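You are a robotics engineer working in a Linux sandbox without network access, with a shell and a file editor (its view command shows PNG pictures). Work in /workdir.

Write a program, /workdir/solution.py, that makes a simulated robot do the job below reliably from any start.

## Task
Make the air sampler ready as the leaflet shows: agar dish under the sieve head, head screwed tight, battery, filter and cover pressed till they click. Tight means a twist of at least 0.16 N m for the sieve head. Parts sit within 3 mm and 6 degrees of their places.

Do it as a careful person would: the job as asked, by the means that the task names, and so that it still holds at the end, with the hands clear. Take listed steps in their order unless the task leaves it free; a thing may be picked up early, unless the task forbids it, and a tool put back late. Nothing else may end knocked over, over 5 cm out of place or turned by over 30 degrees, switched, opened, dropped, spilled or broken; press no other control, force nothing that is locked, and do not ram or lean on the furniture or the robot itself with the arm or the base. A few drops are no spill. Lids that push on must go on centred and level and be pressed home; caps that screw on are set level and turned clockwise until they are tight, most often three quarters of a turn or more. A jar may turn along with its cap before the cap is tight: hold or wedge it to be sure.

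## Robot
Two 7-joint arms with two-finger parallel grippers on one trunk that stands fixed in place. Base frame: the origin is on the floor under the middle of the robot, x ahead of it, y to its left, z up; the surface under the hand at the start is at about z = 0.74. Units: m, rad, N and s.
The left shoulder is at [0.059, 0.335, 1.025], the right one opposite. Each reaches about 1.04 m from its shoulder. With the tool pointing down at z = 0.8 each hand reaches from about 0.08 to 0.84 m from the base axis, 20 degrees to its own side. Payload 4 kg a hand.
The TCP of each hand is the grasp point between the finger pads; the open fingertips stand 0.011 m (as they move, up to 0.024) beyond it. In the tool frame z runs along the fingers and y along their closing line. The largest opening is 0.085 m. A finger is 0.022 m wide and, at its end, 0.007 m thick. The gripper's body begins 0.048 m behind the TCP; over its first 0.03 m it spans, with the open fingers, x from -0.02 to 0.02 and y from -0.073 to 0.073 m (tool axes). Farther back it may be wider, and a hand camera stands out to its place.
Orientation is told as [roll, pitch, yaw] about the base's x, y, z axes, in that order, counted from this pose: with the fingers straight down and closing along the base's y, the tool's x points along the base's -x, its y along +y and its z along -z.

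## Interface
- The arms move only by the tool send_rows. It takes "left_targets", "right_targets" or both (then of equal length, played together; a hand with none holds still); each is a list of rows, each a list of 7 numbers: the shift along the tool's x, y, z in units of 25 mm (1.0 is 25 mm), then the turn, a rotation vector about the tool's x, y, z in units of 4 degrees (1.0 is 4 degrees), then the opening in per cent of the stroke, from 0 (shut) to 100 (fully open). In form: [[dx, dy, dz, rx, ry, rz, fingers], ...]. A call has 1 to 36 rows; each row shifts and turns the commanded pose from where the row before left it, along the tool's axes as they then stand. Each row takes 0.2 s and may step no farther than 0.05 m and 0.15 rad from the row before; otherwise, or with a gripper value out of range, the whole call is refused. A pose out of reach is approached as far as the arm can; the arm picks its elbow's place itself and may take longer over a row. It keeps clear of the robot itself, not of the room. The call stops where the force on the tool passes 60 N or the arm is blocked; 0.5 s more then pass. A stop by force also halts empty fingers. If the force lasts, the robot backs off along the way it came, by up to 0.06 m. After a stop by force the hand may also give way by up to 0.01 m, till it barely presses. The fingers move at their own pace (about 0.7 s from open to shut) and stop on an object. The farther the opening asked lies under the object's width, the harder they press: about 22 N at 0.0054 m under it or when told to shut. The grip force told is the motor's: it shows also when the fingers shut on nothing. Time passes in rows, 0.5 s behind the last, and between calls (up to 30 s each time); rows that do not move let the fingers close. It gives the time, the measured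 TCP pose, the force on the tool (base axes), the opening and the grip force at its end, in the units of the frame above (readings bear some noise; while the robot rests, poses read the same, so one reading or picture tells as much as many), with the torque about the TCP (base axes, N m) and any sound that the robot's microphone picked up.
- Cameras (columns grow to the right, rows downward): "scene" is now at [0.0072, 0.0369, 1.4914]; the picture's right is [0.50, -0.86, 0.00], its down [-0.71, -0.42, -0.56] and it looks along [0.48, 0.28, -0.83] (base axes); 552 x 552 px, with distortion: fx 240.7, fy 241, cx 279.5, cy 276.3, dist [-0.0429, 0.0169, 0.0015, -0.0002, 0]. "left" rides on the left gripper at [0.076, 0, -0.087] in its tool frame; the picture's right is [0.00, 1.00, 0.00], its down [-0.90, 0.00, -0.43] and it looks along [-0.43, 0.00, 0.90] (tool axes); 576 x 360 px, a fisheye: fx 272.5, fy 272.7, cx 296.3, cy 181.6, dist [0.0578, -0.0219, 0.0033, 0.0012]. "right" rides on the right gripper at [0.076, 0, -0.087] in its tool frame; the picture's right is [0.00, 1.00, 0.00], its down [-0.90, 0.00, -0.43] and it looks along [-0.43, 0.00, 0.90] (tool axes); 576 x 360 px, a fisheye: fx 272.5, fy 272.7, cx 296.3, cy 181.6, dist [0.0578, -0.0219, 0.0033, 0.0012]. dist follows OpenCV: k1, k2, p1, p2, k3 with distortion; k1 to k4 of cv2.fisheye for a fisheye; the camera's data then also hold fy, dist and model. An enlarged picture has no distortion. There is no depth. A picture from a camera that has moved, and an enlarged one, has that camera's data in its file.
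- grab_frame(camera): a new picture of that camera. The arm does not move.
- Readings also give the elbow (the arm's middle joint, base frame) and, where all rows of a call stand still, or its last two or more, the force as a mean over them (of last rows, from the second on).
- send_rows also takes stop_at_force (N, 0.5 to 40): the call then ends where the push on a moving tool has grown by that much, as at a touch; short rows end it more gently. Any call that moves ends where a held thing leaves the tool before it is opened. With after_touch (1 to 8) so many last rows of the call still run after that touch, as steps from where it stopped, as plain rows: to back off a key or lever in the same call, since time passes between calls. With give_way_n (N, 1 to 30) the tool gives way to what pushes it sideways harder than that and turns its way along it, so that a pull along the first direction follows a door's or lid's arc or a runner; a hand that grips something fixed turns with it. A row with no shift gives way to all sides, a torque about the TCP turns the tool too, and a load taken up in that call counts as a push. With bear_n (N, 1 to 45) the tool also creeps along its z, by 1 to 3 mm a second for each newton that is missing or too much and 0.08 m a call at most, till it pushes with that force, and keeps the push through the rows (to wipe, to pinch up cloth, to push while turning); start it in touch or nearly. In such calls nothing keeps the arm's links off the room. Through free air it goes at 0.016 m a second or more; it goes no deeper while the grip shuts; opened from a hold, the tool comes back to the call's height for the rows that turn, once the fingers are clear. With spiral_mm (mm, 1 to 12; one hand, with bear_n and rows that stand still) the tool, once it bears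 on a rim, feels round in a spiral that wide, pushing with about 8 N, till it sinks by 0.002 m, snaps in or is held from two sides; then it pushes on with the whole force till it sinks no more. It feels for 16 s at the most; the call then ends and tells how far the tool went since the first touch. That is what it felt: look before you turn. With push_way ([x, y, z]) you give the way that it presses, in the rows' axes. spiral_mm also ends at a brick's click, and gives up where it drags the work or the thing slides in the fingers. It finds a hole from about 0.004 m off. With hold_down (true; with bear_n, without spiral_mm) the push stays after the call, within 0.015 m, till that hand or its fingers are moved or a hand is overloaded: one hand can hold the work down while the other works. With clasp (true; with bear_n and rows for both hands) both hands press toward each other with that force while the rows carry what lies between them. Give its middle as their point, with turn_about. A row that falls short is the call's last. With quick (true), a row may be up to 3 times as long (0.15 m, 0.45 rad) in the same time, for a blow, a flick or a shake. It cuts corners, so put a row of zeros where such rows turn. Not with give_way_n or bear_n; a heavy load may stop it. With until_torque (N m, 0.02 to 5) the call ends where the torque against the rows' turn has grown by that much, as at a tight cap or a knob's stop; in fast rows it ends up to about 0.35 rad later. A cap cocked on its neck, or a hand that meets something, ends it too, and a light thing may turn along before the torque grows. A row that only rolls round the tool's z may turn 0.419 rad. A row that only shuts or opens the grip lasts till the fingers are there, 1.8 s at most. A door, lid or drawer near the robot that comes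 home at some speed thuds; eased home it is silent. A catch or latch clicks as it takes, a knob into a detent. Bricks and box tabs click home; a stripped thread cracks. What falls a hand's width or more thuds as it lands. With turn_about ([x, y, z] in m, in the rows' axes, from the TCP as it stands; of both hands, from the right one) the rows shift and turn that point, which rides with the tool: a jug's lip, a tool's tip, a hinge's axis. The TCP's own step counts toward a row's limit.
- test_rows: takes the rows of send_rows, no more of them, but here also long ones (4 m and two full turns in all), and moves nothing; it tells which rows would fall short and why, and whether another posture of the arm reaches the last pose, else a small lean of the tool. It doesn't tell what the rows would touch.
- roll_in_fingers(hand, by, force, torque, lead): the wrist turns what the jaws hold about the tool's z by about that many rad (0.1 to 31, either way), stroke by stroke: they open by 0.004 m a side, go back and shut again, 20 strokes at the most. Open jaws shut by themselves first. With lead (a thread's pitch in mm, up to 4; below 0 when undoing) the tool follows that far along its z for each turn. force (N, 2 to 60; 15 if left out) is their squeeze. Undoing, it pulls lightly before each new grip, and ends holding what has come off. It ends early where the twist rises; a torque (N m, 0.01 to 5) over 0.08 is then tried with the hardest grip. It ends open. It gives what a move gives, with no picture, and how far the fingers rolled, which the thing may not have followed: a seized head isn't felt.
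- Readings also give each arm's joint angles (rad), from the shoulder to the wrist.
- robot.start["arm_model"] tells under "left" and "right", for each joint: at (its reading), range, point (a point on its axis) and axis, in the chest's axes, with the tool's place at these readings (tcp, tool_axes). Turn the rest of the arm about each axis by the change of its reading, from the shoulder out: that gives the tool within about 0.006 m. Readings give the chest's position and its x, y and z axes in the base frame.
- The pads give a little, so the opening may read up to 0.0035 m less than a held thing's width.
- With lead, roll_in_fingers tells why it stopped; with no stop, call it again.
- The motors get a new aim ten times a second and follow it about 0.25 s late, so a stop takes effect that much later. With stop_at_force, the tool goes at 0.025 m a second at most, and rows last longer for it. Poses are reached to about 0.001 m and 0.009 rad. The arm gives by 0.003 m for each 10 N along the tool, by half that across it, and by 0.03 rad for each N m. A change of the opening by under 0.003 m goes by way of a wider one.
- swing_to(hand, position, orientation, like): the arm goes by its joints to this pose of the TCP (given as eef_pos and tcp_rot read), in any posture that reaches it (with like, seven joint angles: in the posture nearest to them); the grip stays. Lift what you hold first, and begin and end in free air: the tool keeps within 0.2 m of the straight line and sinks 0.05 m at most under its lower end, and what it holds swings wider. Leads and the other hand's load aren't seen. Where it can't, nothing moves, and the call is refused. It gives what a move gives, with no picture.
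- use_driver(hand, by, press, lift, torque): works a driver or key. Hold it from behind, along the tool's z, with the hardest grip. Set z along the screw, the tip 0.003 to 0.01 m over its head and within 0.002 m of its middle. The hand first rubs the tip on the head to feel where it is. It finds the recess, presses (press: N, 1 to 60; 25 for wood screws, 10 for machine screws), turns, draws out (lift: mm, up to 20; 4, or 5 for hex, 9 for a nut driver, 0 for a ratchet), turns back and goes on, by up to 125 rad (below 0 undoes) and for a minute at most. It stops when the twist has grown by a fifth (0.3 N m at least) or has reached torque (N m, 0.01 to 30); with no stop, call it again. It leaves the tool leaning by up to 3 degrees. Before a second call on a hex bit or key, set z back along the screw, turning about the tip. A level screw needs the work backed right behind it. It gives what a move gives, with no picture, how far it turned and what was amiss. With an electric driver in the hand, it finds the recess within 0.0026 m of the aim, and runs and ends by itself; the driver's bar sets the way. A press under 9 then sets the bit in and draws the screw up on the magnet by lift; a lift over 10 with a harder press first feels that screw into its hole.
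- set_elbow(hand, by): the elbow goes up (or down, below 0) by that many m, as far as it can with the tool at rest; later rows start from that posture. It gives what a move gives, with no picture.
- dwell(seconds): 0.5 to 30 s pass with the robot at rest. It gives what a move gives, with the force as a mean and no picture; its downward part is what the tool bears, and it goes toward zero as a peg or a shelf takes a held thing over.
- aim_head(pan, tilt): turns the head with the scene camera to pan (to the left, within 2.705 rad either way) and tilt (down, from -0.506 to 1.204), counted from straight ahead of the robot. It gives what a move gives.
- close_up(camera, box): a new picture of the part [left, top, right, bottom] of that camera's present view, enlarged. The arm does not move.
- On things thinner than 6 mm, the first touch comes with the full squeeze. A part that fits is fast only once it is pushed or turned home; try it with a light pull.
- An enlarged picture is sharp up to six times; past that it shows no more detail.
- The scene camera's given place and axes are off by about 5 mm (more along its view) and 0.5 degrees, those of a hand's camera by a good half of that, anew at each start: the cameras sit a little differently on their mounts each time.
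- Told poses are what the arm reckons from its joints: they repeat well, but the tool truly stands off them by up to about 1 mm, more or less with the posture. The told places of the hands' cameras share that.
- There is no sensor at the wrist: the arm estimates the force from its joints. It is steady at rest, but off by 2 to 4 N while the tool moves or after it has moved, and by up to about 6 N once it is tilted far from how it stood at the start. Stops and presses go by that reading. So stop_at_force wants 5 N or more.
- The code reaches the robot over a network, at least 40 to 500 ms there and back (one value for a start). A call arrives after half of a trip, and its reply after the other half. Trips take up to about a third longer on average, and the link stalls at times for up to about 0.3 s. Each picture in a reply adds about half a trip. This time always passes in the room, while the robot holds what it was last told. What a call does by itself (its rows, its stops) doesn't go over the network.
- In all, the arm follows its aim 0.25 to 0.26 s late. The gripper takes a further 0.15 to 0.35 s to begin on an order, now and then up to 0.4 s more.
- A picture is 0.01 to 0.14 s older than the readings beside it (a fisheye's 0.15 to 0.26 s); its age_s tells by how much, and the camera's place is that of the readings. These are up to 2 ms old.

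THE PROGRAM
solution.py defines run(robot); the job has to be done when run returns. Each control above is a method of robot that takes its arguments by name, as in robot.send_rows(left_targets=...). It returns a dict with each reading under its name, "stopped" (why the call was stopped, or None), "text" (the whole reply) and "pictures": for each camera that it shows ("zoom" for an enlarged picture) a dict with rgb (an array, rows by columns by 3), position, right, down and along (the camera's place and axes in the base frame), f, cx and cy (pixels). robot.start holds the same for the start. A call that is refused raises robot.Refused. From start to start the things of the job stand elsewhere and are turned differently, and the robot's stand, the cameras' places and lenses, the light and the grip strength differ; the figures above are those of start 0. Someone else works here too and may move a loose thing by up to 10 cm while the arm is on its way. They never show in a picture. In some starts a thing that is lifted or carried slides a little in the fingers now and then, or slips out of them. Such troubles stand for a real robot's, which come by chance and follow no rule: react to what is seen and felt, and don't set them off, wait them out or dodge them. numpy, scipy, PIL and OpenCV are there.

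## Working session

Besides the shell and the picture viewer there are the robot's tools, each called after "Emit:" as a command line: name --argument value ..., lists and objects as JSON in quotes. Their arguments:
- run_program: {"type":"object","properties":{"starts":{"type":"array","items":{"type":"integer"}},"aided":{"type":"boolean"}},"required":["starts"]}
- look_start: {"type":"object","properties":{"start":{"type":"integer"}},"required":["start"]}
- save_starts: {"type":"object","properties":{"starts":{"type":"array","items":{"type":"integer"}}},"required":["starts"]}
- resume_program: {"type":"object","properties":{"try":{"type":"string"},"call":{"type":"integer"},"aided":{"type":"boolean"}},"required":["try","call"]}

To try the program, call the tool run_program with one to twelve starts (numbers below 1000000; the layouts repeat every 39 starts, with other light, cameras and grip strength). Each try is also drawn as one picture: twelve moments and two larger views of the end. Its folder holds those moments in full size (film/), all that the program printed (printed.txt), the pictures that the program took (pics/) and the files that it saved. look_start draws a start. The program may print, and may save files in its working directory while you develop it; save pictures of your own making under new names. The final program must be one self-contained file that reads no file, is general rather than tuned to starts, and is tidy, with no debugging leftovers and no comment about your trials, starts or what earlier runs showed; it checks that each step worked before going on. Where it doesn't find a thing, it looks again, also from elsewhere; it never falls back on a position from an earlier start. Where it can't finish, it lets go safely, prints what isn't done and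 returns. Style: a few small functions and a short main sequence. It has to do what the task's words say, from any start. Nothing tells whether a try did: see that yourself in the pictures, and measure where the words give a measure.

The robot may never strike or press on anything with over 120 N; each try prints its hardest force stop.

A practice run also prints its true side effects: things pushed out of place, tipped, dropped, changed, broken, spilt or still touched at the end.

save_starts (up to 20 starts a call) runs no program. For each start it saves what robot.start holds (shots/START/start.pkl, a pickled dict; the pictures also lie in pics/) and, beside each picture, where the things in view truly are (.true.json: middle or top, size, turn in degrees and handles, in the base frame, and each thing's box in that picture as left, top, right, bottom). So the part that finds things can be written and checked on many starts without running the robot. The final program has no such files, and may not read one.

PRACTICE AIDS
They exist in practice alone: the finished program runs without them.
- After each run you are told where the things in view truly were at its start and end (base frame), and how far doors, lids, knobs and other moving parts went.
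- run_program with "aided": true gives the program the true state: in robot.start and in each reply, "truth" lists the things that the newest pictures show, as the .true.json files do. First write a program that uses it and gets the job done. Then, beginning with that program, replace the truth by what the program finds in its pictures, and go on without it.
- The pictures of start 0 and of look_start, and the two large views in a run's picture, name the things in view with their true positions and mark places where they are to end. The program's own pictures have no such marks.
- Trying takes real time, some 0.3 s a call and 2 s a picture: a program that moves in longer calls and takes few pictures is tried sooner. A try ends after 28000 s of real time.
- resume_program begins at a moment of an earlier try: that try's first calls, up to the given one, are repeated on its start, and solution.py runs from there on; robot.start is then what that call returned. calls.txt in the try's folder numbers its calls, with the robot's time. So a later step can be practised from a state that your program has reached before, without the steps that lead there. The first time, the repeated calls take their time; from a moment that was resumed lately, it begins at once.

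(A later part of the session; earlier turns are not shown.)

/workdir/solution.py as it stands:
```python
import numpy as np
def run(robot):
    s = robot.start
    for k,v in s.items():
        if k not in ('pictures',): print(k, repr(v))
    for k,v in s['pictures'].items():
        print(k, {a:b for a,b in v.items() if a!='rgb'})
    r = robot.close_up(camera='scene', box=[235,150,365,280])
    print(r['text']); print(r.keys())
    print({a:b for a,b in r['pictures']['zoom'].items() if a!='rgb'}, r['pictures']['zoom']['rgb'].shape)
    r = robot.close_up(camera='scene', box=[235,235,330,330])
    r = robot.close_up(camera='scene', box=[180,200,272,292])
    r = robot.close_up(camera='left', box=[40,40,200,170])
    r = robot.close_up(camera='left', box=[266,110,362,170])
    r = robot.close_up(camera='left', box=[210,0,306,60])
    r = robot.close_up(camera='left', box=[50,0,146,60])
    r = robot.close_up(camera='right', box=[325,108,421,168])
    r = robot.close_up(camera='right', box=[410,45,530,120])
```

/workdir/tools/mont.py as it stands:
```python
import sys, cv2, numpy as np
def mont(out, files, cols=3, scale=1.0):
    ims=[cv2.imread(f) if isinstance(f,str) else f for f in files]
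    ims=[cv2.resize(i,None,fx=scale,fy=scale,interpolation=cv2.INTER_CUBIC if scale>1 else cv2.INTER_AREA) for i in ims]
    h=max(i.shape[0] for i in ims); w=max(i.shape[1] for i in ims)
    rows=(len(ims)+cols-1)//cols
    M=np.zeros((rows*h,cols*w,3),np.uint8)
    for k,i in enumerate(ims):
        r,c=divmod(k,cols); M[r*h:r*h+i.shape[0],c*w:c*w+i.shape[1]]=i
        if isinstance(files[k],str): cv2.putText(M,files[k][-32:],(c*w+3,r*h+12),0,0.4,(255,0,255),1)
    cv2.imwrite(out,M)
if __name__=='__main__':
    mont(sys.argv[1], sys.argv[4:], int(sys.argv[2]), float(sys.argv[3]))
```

View /workdir/tmp/a.png

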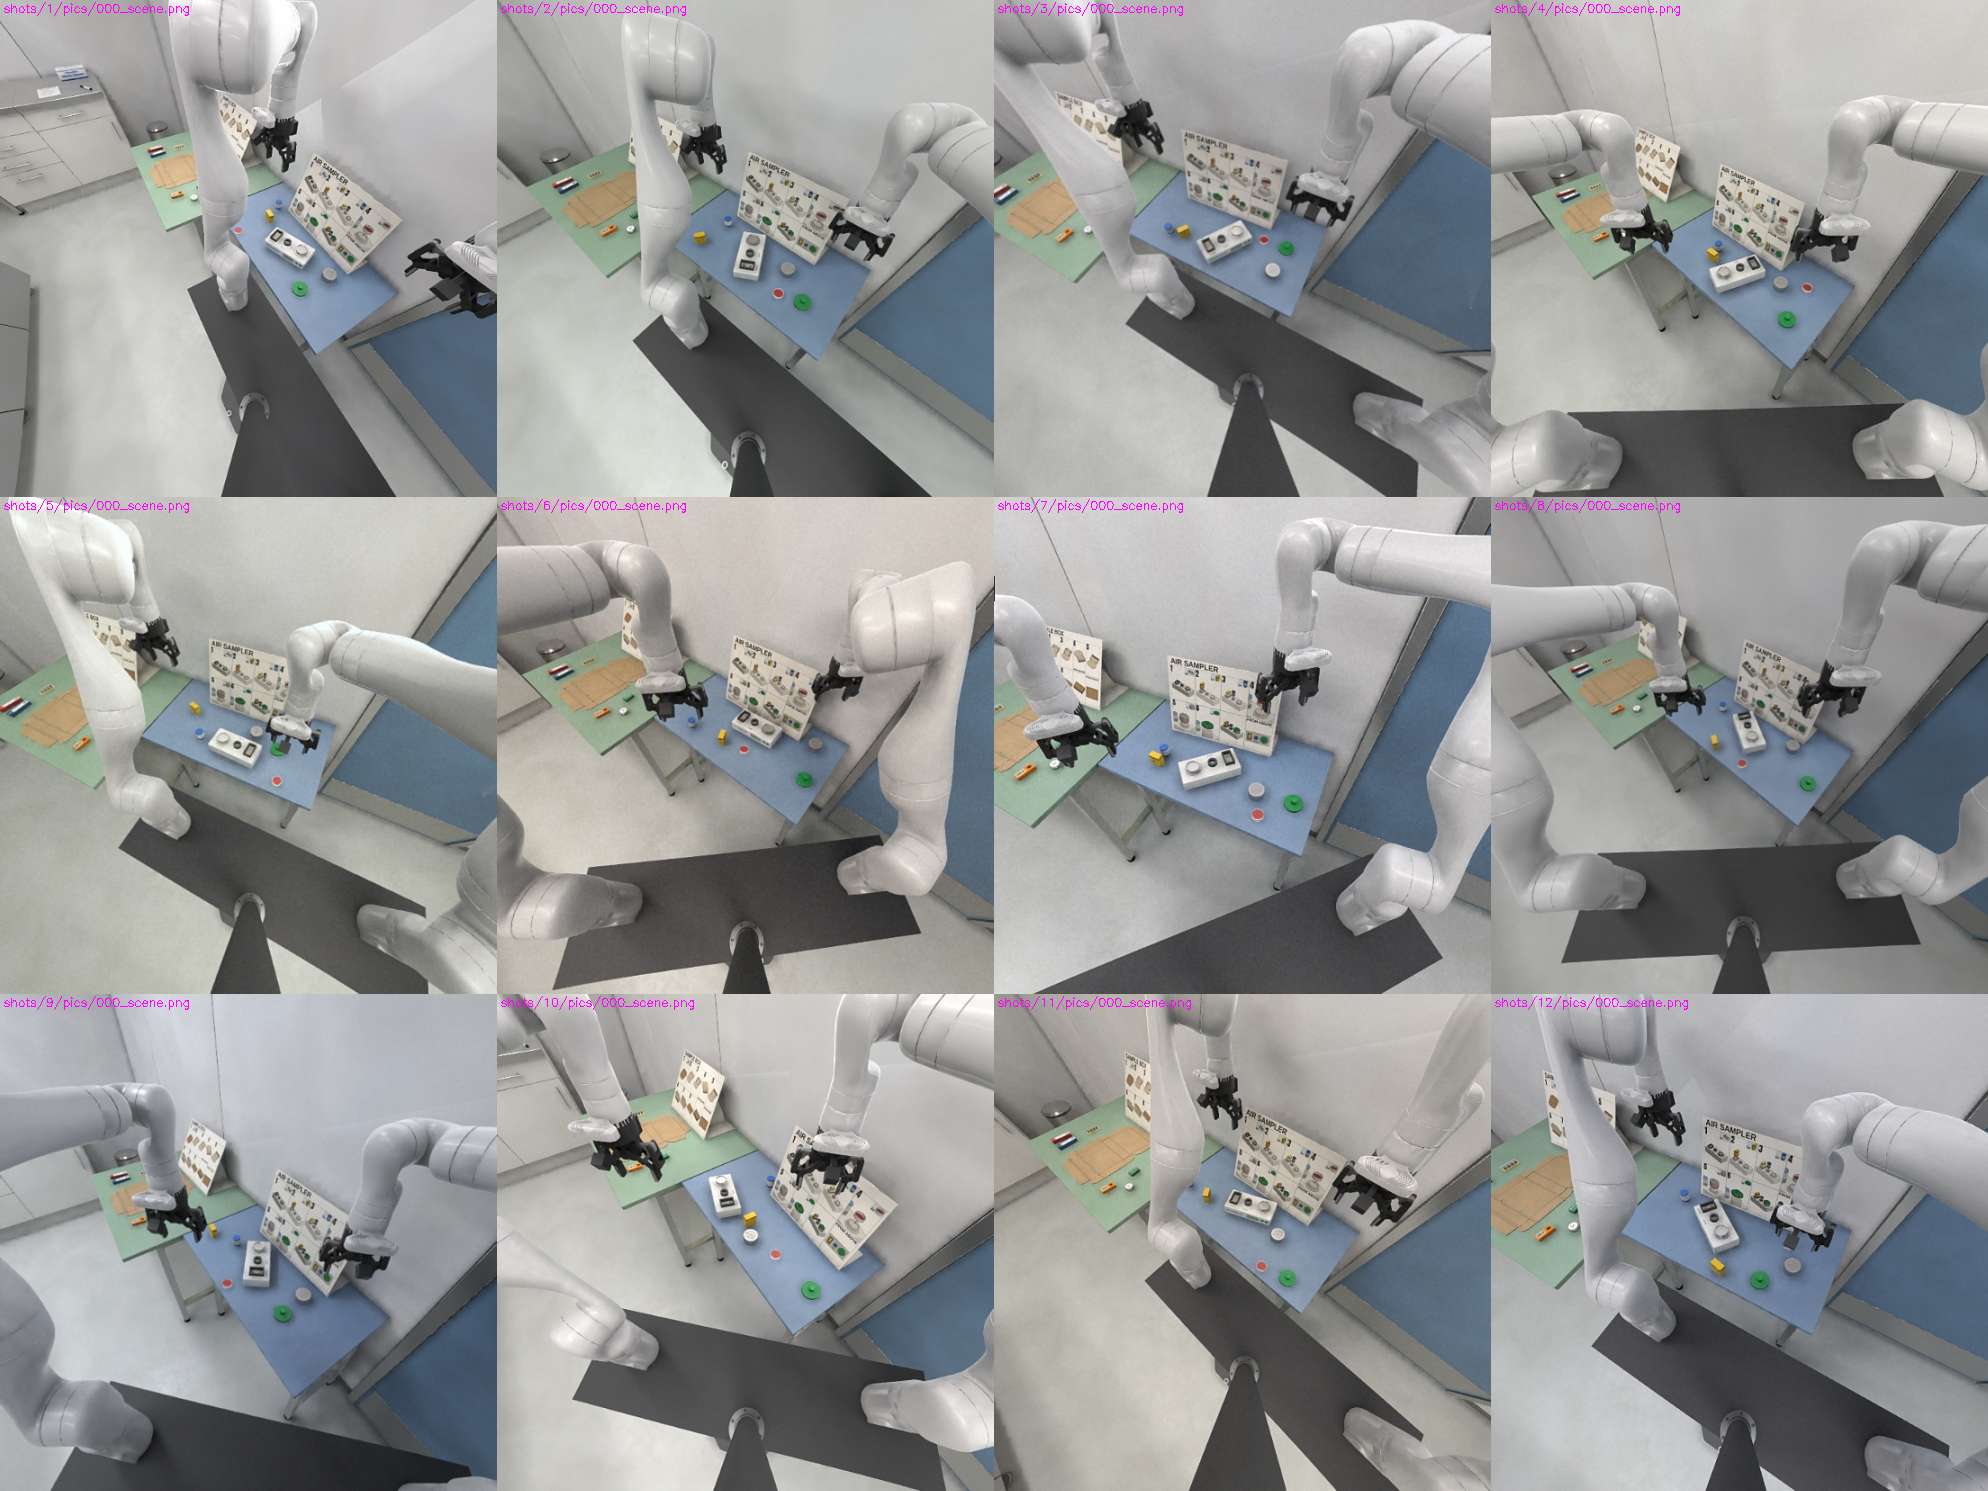

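```bash
cd /workdir; cat > tools/base.py <<'EOF'
import numpy as np, pickle, time
from scipy.spatial.transform import Rotation as Rot
R0=np.diag([-1.,1,-1])
def rpy(r,p,y): return Rot.from_euler('xyz',[r,p,y]).as_matrix()@R0
class Arm:
    def __init__(s,robot,side):
        s.r=robot; s.side=side; s.last=robot.start; s.grip=100
    def pose(s):
        return np.array(s.last[s.side+'_eef_pos']), rpy(*s.last[s.side+'_tcp_rot'])
    def rows(s,p,R,step=0.03,turn=0.14):
        p0,Ra=s.pose(); rv=Rot.from_matrix(Ra.T@R).as_rotvec()
        n=max(1,int(np.ceil(max(np.linalg.norm(p-p0)/step,np.linalg.norm(rv)/turn))))
        out=[]
        for i in range(n):
            Ri=Ra@Rot.from_rotvec(rv*i/n).as_matrix()
            out.append([*map(float,Ri.T@(p-p0)/n/0.025),*map(float,np.degrees(rv)/n/4),s.grip])
        return out
    def send(s,rows,**k):
        s.last=s.r.send_rows(**{s.side+'_targets':rows},**k); return s.last
    def go(s,p,R=None,step=0.03,**k):
        p=np.array(p,float)
        if R is None: R=s.pose()[1]
        r=s.send(s.rows(p,R,step),**k); q,Q=s.pose()
        print('go',p.round(4),'err mm',((q-p)*1e3).round(1),'rot',Rot.from_matrix(R.T@Q).as_rotvec().round(3),'F',r[s.side+'_force'],r['stopped'],list(r.get('pictures',{})),'t',r['time'])
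        return r
    def fingers(s,g):
        s.grip=g; return s.send([[0,0,0,0,0,0,g]])
EOF
cat tools/base.py > solution.py; cat >> solution.py <<'EOF'
def run(robot):
    L=Arm(robot,'left'); log=[]
    def shot(box,cam='left'):
        z=robot.close_up(camera=cam,box=box)['pictures']['zoom']
        log.append((dict(z),{k:v for k,v in L.last.items() if k!='pictures'}))
    shot([116,0,476,360])
    shot([130,200,230,300]); shot([360,200,460,300])
    shot([130,90,230,190],'scene')
    C=np.array([0.442,0.315,0.79])
    first=True
    for (dx,dy,dz,ro,pi,ya) in [(0,0,.11,0,0,24),(-0.03,0,.09,0,0,24),(0,0,.11,0,0,-66),(0,0,.11,0,0,114),(-0.05,0,.10,0,-25,24),(0.0,0,.12,0,15,24),(-0.02,0.04,.11,-20,0,24),(-0.04,-0.04,.11,20,0,24)]:
        r=L.go(C+[dx,dy,dz],rpy(*np.radians([ro,pi,ya])))
        if first: print(r['text']); print(r.keys()); first=False
        shot([126,0,466,340])
    for k in range(4): 
        r=L.send([[0,0,0,0,0,0,100]]); print(L.pose()[0], r['left_tcp_rot'], r['time'])
    p,R=L.pose()
    for k in range(4): L.go(p+[0,0,.01],R)
    for g in (0,30,60):
        r=L.fingers(g); print(g,r['left_opening'],r['left_grip_force'],r['time'])
        shot([196,160,396,360])
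    r=robot.test_rows(left_targets=[[-30,0,0,0,0,0,100]]); print(r)
    r=robot.test_rows(left_targets=[[-1,0,0,0,0,0,100]]); print(r)
    pickle.dump(log,open('log.pkl','wb'))
EOF
```

```text
(no output)
```

Emit:
run_program --starts '[0]' --aided true

```text
start 0: the program ran to its end; ended at 43 s after 36 calls; force stops 0; side effects: none; picture: runs/003_start0/film.png
truly, at the start (base frame, m): air sampler middle [0.442, 0.315, 0.772], turned -66.0 degrees; agar dish middle [0.307, 0.207, 0.747], turned 32.0 degrees; battery pack middle [0.495, 0.627, 0.765], turned -16.0 degrees; exhaust filter middle [0.335, 0.548, 0.764], turned 86.0 degrees; sieve head middle [0.306, 0.315, 0.756], turned 169.0 degrees; dust cover middle [0.405, 0.125, 0.753], turned 119.0 degrees; leaflet middle [0.616, 0.342, 0.887], turned -90.0 degrees
truly, at the end (base frame, m): air sampler middle [0.442, 0.315, 0.772], turned -66.0 degrees; agar dish middle [0.307, 0.207, 0.747], turned 32.0 degrees; battery pack middle [0.495, 0.627, 0.765], turned -16.0 degrees; exhaust filter middle [0.335, 0.548, 0.764], turned 86.0 degrees; sieve head middle [0.306, 0.315, 0.756], turned 169.0 degrees; dust cover middle [0.405, 0.125, 0.753], turned 119.0 degrees; leaflet middle [0.616, 0.342, 0.887], turned -90.0 degrees
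0 0.0508 0.1 41.8
{'stopped': None, 'text': 'left hand would fall short: row 1 (row 1: joint 4 at its end (1 is at the shoulder); short by 0.388 m and 0.0 rad; no clear posture reaches the last pose from here)', 'left hand would fall short': 'row 1 (row 1: joint 4 at its end (1 is at the shoulder); short by 0.388 m and 0.0 rad; no clear posture reaches the last pose from here)', 'truth': [{'name': 'air sampler', 'centre': [0.442, 0.315, 0.772], 'size': [0.2, 0.096, 0.065], 'yaw': -66.0, 'tilt': 0, 'foot_top_z': [0.74, 0.805]}, {'name': 'agar dish', 'centre': [0.307, 0.207, 0.747], 'size': [0.038, 0.038, 0.015], 'yaw': 32.0, 'tilt': 0, 'foot_top_z': [0.74, 0.755]}, {'name': 'battery pack', 'centre': [0.495, 0.627, 0.765], 'size': [0.022, 0.044, 0.051], 'yaw': -16.0, 'tilt': 0, 'foot_top_z': [0.74, 0.791]}, {'name': 'exhaust filter', 'centre': [0.335, 0.548, 0.764], 'size': [0.032, 0.032, 0.049], 'yaw': 86.0, 'tilt': 0, 'foot_top_z': [0.74, 0.789]}, {'name': 'sieve head', 'centre': [0.306, 0.315, 0.756], 'size': [0.055, 0.055, 0.032], 'yaw': 169.0, 'tilt': 0, 'foot_top_z': [0.74, 0.772]}, {'name': 'dust cover', 'centre': [0.405, 0.125, 0.753], 'size': [0.062, 0.062, 0.027], 'yaw': 119.0, 'tilt': 0, 'foot_top_z': [0.74, 0.767]}, {'name': 'leaflet', 'centre': [0.616, 0.342, 0.887], 'size': [0.42, 0.121, 0.295], 'yaw': -90.0, 'tilt': 0, 'foot_top_z': [0.74, 1.035]}], 'pictures': {}}
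{'stopped': None, 'text': 'every row is in reach', 'every row is in reach': '', 'truth': [{'name': 'air sampler', 'centre': [0.442, 0.315, 0.772], 'size': [0.2, 0.096, 0.065], 'yaw': -66.0, 'tilt': 0, 'foot_top_z': [0.74, 0.805]}, {'name': 'agar dish', 'centre': [0.307, 0.207, 0.747], 'size': [0.038, 0.038, 0.015], 'yaw': 32.0, 'tilt': 0, 'foot_top_z': [0.74, 0.755]}, {'name': 'battery pack', 'centre': [0.495, 0.627, 0.765], 'size': [0.022, 0.044, 0.051], 'yaw': -16.0, 'tilt': 0, 'foot_top_z': [0.74, 0.791]}, {'name': 'exhaust filter', 'centre': [0.335, 0.548, 0.764], 'size': [0.032, 0.032, 0.049], 'yaw': 86.0, 'tilt': 0, 'foot_top_z': [0.74, 0.789]}, {'name': 'sieve head', 'centre': [0.306, 0.315, 0.756], 'size': [0.055, 0.055, 0.032], 'yaw': 169.0, 'tilt': 0, 'foot_top_z': [0.74, 0.772]}, {'name': 'dust cover', 'centre': [0.405, 0.125, 0.753], 'size': [0.062, 0.062, 0.027], 'yaw': 119.0, 'tilt': 0, 'foot_top_z': [0.74, 0.767]}, {'name': 'leaflet', 'centre': [0.616, 0.342, 0.887], 'size': [0.42, 0.121, 0.295], 'yaw': -90.0, 'tilt': 0, 'foot_top_z': [0.74, 1.035]}], 'pictures': {}}
```

```bash
cd /workdir; cut -c1-330 runs/003_start0/printed.txt | head -48; ls runs/003_start0 runs/003_start0/pics | grep -v json | tr '\n' ' '; python3 tools/mont.py tmp/a.png 4 0.85 $(ls runs/003_start0/pics/*zoom.png)
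```

```text
go [0.442 0.315 0.9  ] err mm [ 0.3 -0.1  0.3] rot [-0.005 -0.002 -0.002] F [-0.2, 0.3, 1.6] None [] t 4.9
time: 4.9
left_eef_pos: [0.4423, 0.3149, 0.9003]
left_tcp_rot: [0.005, -0.002, 0.421]
left_force: [-0.2, 0.3, 1.6]
left_moment: [-0.12, 0.08, 0.22]
left_opening: 0.0853
left_grip_force: 0.0
left_joint angles: [0.752, 0.496, 1.002, 1.962, -0.504, 0.96, -3.067]
left_elbow: [0.215, 0.1962, 1.392]
right_eef_pos: [0.3766, 0.0127, 1.0255]
right_tcp_rot: [0.0, 0.0, 0.0]
right_force: [0.9, 0.2, -0.4]
right_moment: [-0.09, 0.07, 0.12]
right_opening: 0.0853
right_grip_force: 0.0
right_joint angles: [0.812, 0.396, -0.017, 1.426, 0.009, 1.319, 2.313]
right_elbow: [0.175, -0.216, 1.413]
left joints allow a turn about the tool's z of: [6.283, -0.349]
chest position: [-0.0001, 0.0, 1.0249]
chest axes: [[1.0, 0.0, 0.0], [0.0, 1.0, 0.0], [0.0, 0.0, 1.0]]
head pan, tilt: [0.529, 0.974]
dict_keys(['stopped', 'text', 'time', 'left_eef_pos', 'left_tcp_rot', 'left_force', 'left_moment', 'left_opening', 'left_grip_force', 'left_joint angles', 'left_elbow', 'right_eef_pos', 'right_tcp_rot', 'right_force', 'right_moment', 'right_opening', 'right_grip_force', 'right_joint angles', 'right_elbow', "left joints allow a t
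go [0.412 0.315 0.88 ] err mm [ 0.5 -0.1  0.1] rot [ 0.009 -0.002 -0.   ] F [-0.1, -0.5, 0.5] None [] t 6.5
go [0.442 0.315 0.9  ] err mm [ 0.6  0.  -0.2] rot [0.005 0.004 0.007] F [-0.6, -1.2, -0.7] None [] t 10.2
go [0.442 0.315 0.9  ] err mm [-0.4  0.1 -0.4] rot [ 0.002 -0.003 -0.005] F [-0.7, -1.8, 1.5] None [] t 16.0
go [0.392 0.315 0.89 ] err mm [0.3 0.1 0.6] rot [ 0.004  0.001 -0.002] F [-1.2, -0.9, 0.1] None [] t 19.8
go [0.442 0.315 0.91 ] err mm [ 0.1 -0.5  0.5] rot [ 0.001 -0.005  0.003] F [-0.7, -0.9, 0.3] None [] t 22.7
go [0.422 0.355 0.9  ] err mm [ 0.   0.3 -0.4] rot [-0.003  0.007 -0.001] F [-0.1, 0.3, 1.7] None [] t 24.8
go [0.402 0.275 0.9  ] err mm [ 0.4 -0.3 -0.3] rot [ 0.002 -0.003 -0.004] F [-0.2, -1.4, -0.6] None [] t 27.4
[0.4022 0.2748 0.8996] [0.347, -0.004, 0.422] 28.9
[0.4022 0.2748 0.8996] [0.347, -0.004, 0.422] 29.9
[0.4022 0.2748 0.8996] [0.347, -0.004, 0.422] 30.9
[0.4022 0.2748 0.8996] [0.347, -0.004, 0.422] 31.9
go [0.4022 0.2748 0.9096] err mm [-0.4  0.3  0.1] rot [ 0.001 -0.     0.   ] F [0.1, -1.7, -1.6] None [] t 32.9
go [0.4022 0.2748 0.9096] err mm [-0.4  0.3  0.2] rot [0. 0. 0.] F [0.2, -2.1, -1.1] None [] t 33.9
go [0.4022 0.2748 0.9096] err mm [ 0.8 -0.2  0.1] rot [0. 0. 0.] F [-0.8, -2.1, -0.4] None [] t 34.9
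go [0.4022 0.2748 0.9096] err mm [ 0.  -0.8 -0.1] rot [0. 0. 0.] F [-0.1, -1.4, -0.1] None [] t 35.9
0 0.0 15.8 37.7
30 0.026 0.1 39.8
60 0.0508 0.1 41.8
{'stopped': None, 'text': 'left hand would fall short: row 1 (row 1: joint 4 at its end (1 is at the shoulder); short by 0.388 m and 0.0 rad; no clear posture reaches the last pose from here)', 'left hand would fall short': 'row 1 (row 1: joint 4 at its end (1 is at the shoulder); short by 0.388 m and 0.0 rad; no clear posture r
{'stopped': None, 'text': 'every row is in reach', 'every row is in reach': '', 'truth': [{'name': 'air sampler', 'centre': [0.442, 0.315, 0.772], 'size': [0.2, 0.096, 0.065], 'yaw': -66.0, 'tilt': 0, 'foot_top_z': [0.74, 0.805]}, {'name': 'agar dish', 'centre': [0.307, 0.207, 0.747], 'size': [0.038, 0.038, 0.015], 'yaw': 32.0, 
runs/003_start0: calls.txt film film.png log.pkl pics printed.txt solution.py  runs/003_start0/pics: 000_left.png 000_right.png 000_scene.png 001_zoom.png 002_zoom.png 003_zoom.png 004_zoom.png 006_zoom.png 009_zoom.png 011_zoom.png 015_zoom.png 017_zoom.png 020_zoom.png 022_zoom.png 024_zoom.png 036_zoom.png 039_zoom.png 041_zoom.png 
```

View /workdir/tmp/a.png

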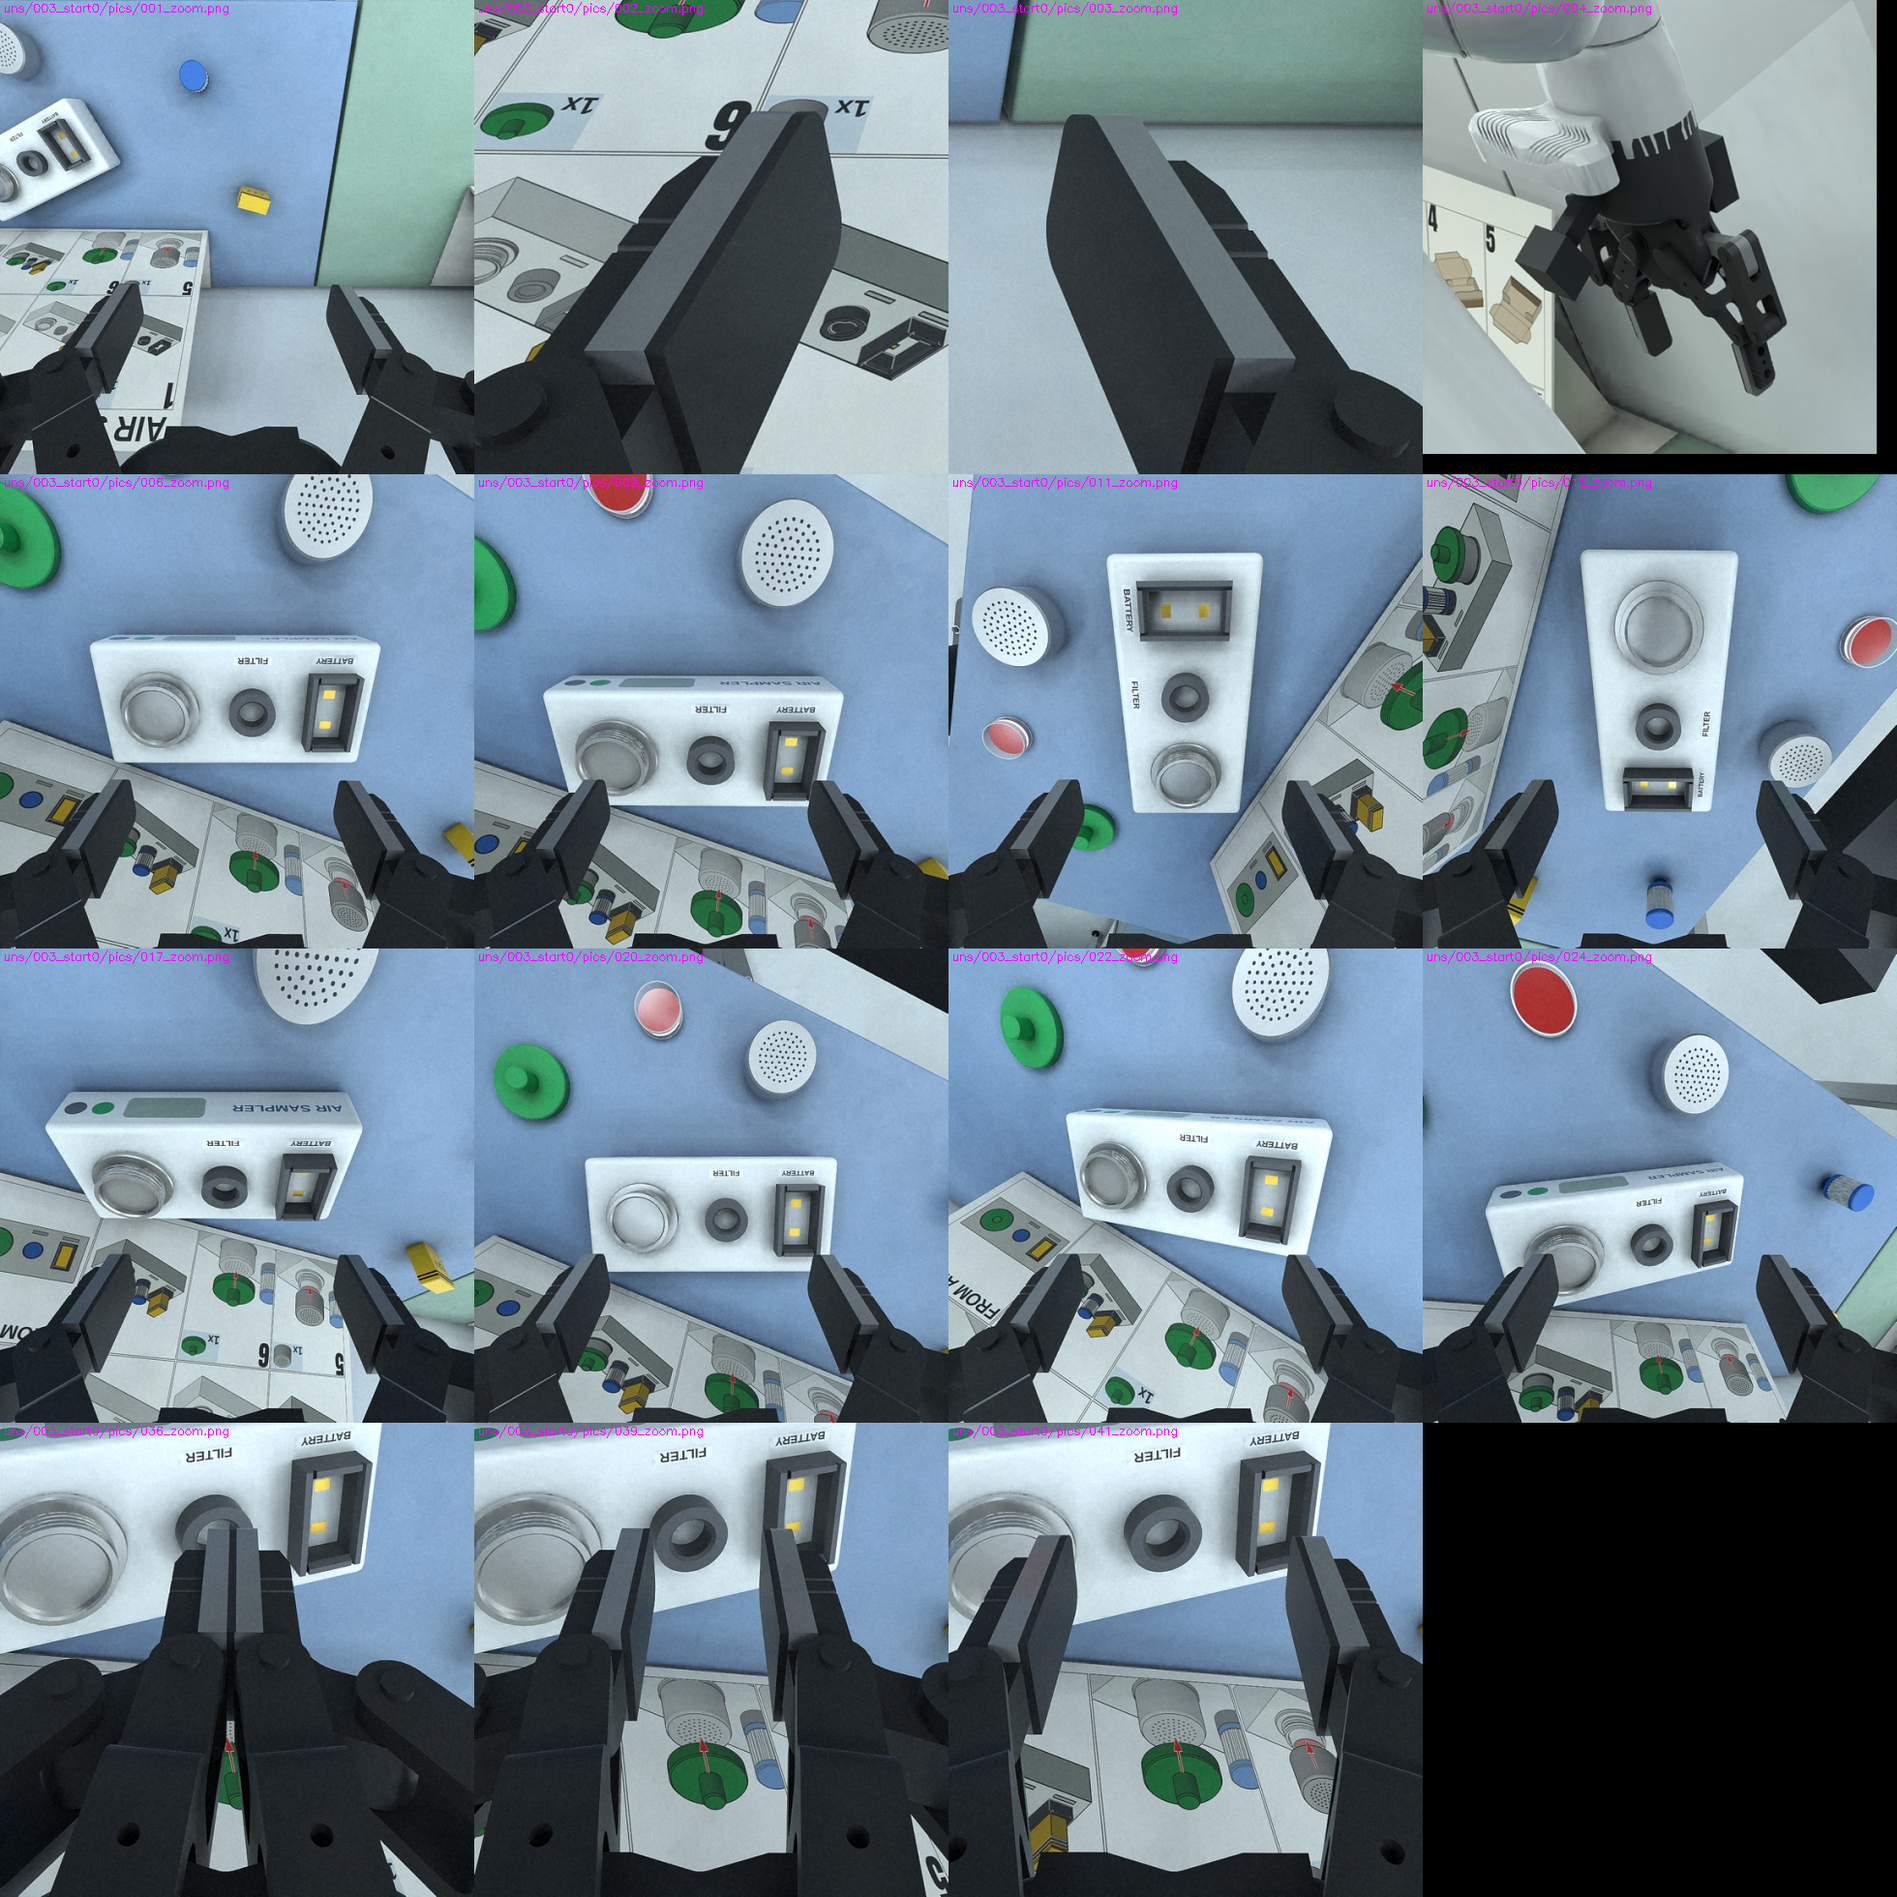

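```bash
cd /workdir; cat > tools/rect.py <<'EOF'
import numpy as np, cv2, pickle
def project(pic,P):
    d=P-pic['position']; z=d@pic['along']
    return np.stack([pic['cx']+pic['f']*(d@pic['right'])/z, pic['cy']+pic['f']*(d@pic['down'])/z],-1)
def rect(pic,c,yaw,z,w,h,s=7):
    u,v=np.meshgrid(np.arange(-w*s,w*s)/s/1e3,-np.arange(-h*s,h*s)/s/1e3)
    a=np.radians(yaw)
    P=np.stack([c[0]+u*np.cos(a)-v*np.sin(a),c[1]+u*np.sin(a)+v*np.cos(a),0*u+z],-1)
    uv=project(pic,P).astype(np.float32)
    im=cv2.remap(pic['rgb'][...,::-1],uv[...,0],uv[...,1],cv2.INTER_CUBIC)
    for x in range(-w//10*10,w,10):
        for y in range(-h//10*10,h,10): cv2.circle(im,((x+w)*s,(h-y)*s),1,(0,0,255),-1)
        cv2.putText(im,str(x),((x+w)*s-8,12),0,0.4,(0,0,255),1)
    return im
EOF
python3 - <<'EOF'
import sys; sys.path.insert(0,'tools')
from rect import *
log=pickle.load(open('runs/003_start0/log.pkl','rb'))
for p,r in log: print({k:(v if k!='rgb' else v.shape) for k,v in p.items() if k in('f','cx','cy','rgb','along','position','age_s')})
cv2.imwrite('tmp/a.png',np.vstack([rect(log[i][0],(.442,.315),-66,z,110,52) for i,z in((6,.804),(7,.804))]))
EOF
```

```text
{'position': array([0.3752, 0.6012, 1.1603]), 'along': array([ 0.432 , -0.0017, -0.9018]), 'f': 320.4, 'cx': 288.5, 'cy': 291.3, 'age_s': 0.201, 'rgb': (576, 576, 3)}
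{'position': array([0.3751, 0.6014, 1.1603]), 'along': array([ 0.4319, -0.001 , -0.9019]), 'f': 1193.7, 'cx': 871.2, 'cy': -63.1, 'age_s': 0.203, 'rgb': (576, 576, 3)}
{'position': array([0.3751, 0.6013, 1.1603]), 'along': array([ 4.319e-01, -8.000e-04, -9.019e-01]), 'f': 1206.3, 'cx': -287.1, 'cy': -65.4, 'age_s': 0.208, 'rgb': (576, 576, 3)}
{'position': array([0.0073, 0.0369, 1.4914]), 'along': array([ 0.4848,  0.2829, -0.8276]), 'f': 1266.2, 'cx': 811.9, 'cy': 1009.3, 'age_s': 0.1, 'rgb': (552, 552, 3)}
{'position': array([0.3726, 0.2836, 0.9872]), 'along': array([ 0.3929,  0.1772, -0.9024]), 'f': 346.4, 'cx': 288.5, 'cy': 313.3, 'age_s': 0.197, 'rgb': (576, 576, 3)}
{'position': array([0.3422, 0.2842, 0.9664]), 'along': array([ 0.3964,  0.1683, -0.9026]), 'f': 346.4, 'cx': 288.5, 'cy': 313.3, 'age_s': 0.198, 'rgb': (576, 576, 3)}
{'position': array([0.4122, 0.3845, 0.9873]), 'along': array([ 0.168 , -0.3931, -0.904 ]), 'f': 346.4, 'cx': 288.5, 'cy': 313.3, 'age_s': 0.212, 'rgb': (576, 576, 3)}
{'position': array([0.4736, 0.2451, 0.9866]), 'along': array([-0.1763,  0.3934, -0.9022]), 'f': 346.4, 'cx': 288.5, 'cy': 313.3, 'age_s': 0.198, 'rgb': (576, 576, 3)}
{'position': array([0.2954, 0.2717, 0.937 ]), 'along': array([ 0.7055,  0.3099, -0.6373]), 'f': 346.4, 'cx': 288.5, 'cy': 313.3, 'age_s': 0.221, 'rgb': (576, 576, 3)}
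{'position': array([0.3945, 0.2933, 1.0137]), 'along': array([ 0.1726,  0.074 , -0.9822]), 'f': 346.4, 'cx': 288.5, 'cy': 313.3, 'age_s': 0.204, 'rgb': (576, 576, 3)}
{'position': array([0.3411, 0.3513, 0.9819]), 'along': array([ 0.5117, -0.1082, -0.8523]), 'f': 346.4, 'cx': 288.5, 'cy': 313.3, 'age_s': 0.204, 'rgb': (576, 576, 3)}
{'position': array([0.3442, 0.2162, 0.9813]), 'along': array([ 0.2703,  0.4566, -0.8476]), 'f': 346.4, 'cx': 288.5, 'cy': 313.3, 'age_s': 0.201, 'rgb': (576, 576, 3)}
{'position': array([0.344 , 0.216 , 0.9911]), 'along': array([ 0.2701,  0.4564, -0.8478]), 'f': 655.7, 'cx': 288.9, 'cy': 58.1, 'age_s': 0.212, 'rgb': (576, 576, 3)}
{'position': array([0.344 , 0.2161, 0.9911]), 'along': array([ 0.2701,  0.4564, -0.8478]), 'f': 655.7, 'cx': 288.9, 'cy': 58.1, 'age_s': 0.198, 'rgb': (576, 576, 3)}
{'position': array([0.344 , 0.2161, 0.9911]), 'along': array([ 0.2701,  0.4564, -0.8478]), 'f': 655.7, 'cx': 288.9, 'cy': 58.1, 'age_s': 0.217, 'rgb': (576, 576, 3)}
```

View /workdir/tmp/a.png

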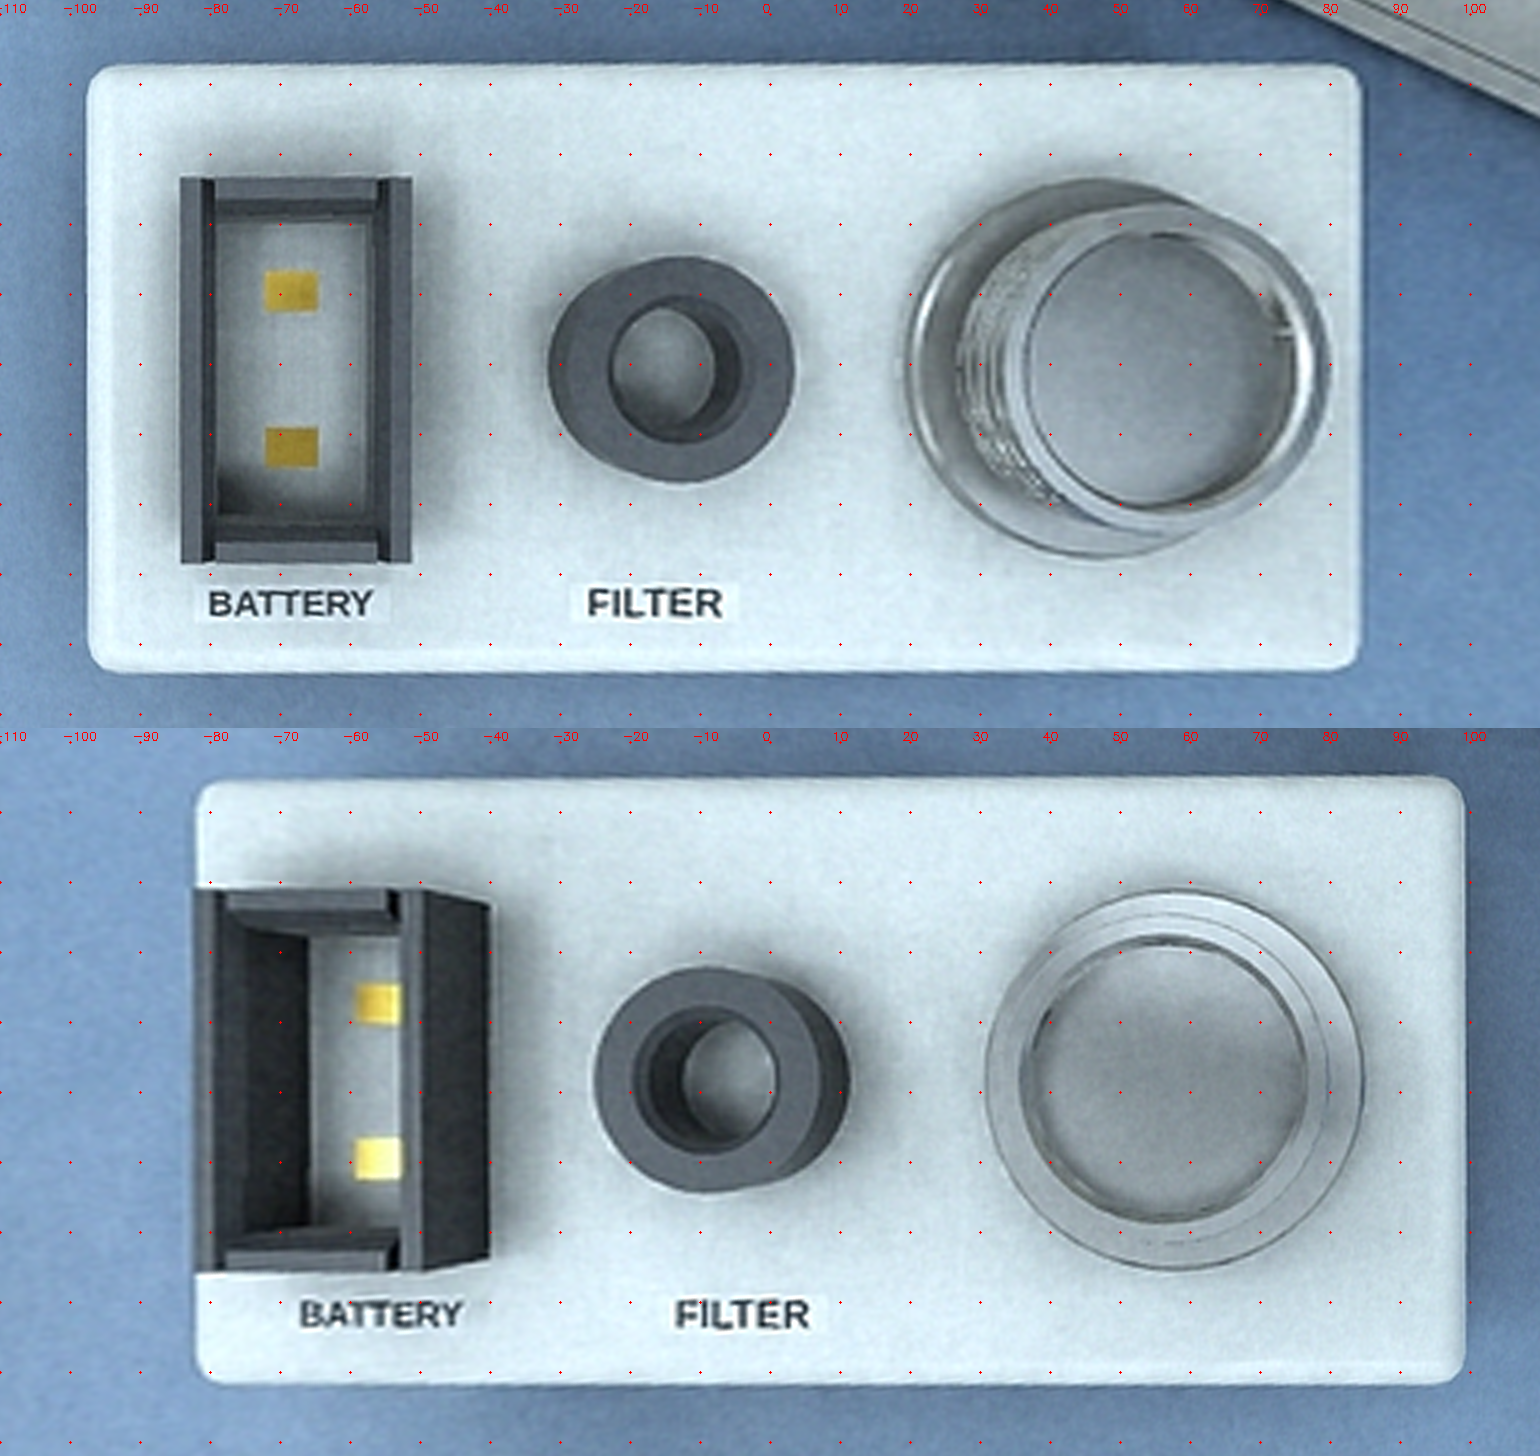

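```bash
cd /workdir; cat tools/base.py > solution.py; cat >> solution.py <<'EOF'
def tip(w): return 0.0105+(np.sqrt(57.15**2-(w*500-5)**2)-43.1)/1e3
def brief(tag,r,name=None):
    keep=[l for l in r['text'].split('\n') if not l.startswith(('right','chest','head','left_joint','left_elbow','left joints'))]
    print(tag,'| stopped',r['stopped'],'|','; '.join(keep))
def run(robot):
    L=Arm(robot,'left'); log=[]
    T={t['name']:t for t in robot.start['truth']}
    def shot(box,name=None,cam='left'):
        r=robot.close_up(camera=cam,box=box); z=r['pictures']['zoom']
        log.append((dict(z),{k:v for k,v in L.last.items() if k!='pictures'},r['truth']))
        for t in r['truth']:
            if t['name']==name: print('    truth',t)
    C=np.array([0.442,0.315,0]); ax=np.array([np.cos(np.radians(-66.1)),np.sin(np.radians(-66.1)),0])
    Z=np.array([0,0,1.])
    for name,w,h,x,zin,yaw in [('battery pack',.044,.026,-.068,.804,-16),('exhaust filter',.032,.024,-.010,.798,24),('agar dish',.038,.0075,.056,.805,24),('sieve head',.055,.010,.056,.815,80),('dust cover',.016,.013,.056,.824,24)]:
        print('=====',name)
        c=np.array(T[name]['centre']); c[2]=0; off=h+tip(w)
        R=rpy(0,0,np.radians(yaw))
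        L.grip=100
        L.go(c+Z*.93,R); L.go(c+Z*(.80+off),R); shot([196,60,396,260],name)
        L.go(c+Z*(.74+off),R,.015); shot([196,120,396,320])
        brief('grip',L.fingers(0 if name!='agar dish' else (w-.003)/.085*100))
        L.go(c+Z*(.88+off),R); shot([196,120,396,320],name)
        R=rpy(0,0,np.radians(114)) if name!='battery pack' else rpy(0,0,np.radians(-66))
        if name=='exhaust filter': R=rpy(0,0,np.radians(-66))
        g=C+ax*x
        L.go(g+Z*(.88+off),R); shot([126,0,466,340])
        L.go(g+Z*(zin+.003+off),R,.015); shot([196,120,396,320],name)
        still=[[0,0,0,0,0,0,L.grip]]
        if name=='agar dish':
            brief('down',L.send([[0,0,.04,0,0,0,L.grip]]*12,stop_at_force=5))
        elif name=='sieve head':
            brief('bear',L.send(still*10,bear_n=8)); shot([196,120,396,320],name)
            brief('bear',L.send(still*5,bear_n=8)); shot([196,120,396,320],name)
            for k in range(9):
                r=L.send([[0,0,0,0,0,1,0]]*(10 if k==0 else 20),bear_n=6,until_torque=0.3); brief('turn',r); shot([196,120,396,320],name)
                if r['stopped']: break
                L.fingers(78); brief('back',L.send([[0,0,0,0,0,-4,78]]*5)); L.fingers(0)
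        else:
            brief('spiral',L.send(still*5,bear_n=25,spiral_mm=3))
        shot([196,120,396,320],name)
        brief('open',L.fingers((w+.015)/.085*100))
        p,R=L.pose(); L.go(p+Z*.07,R); shot([126,0,466,340],name)
    pickle.dump(log,open('log.pkl','wb'))
EOF
```

```text
(no output)
```

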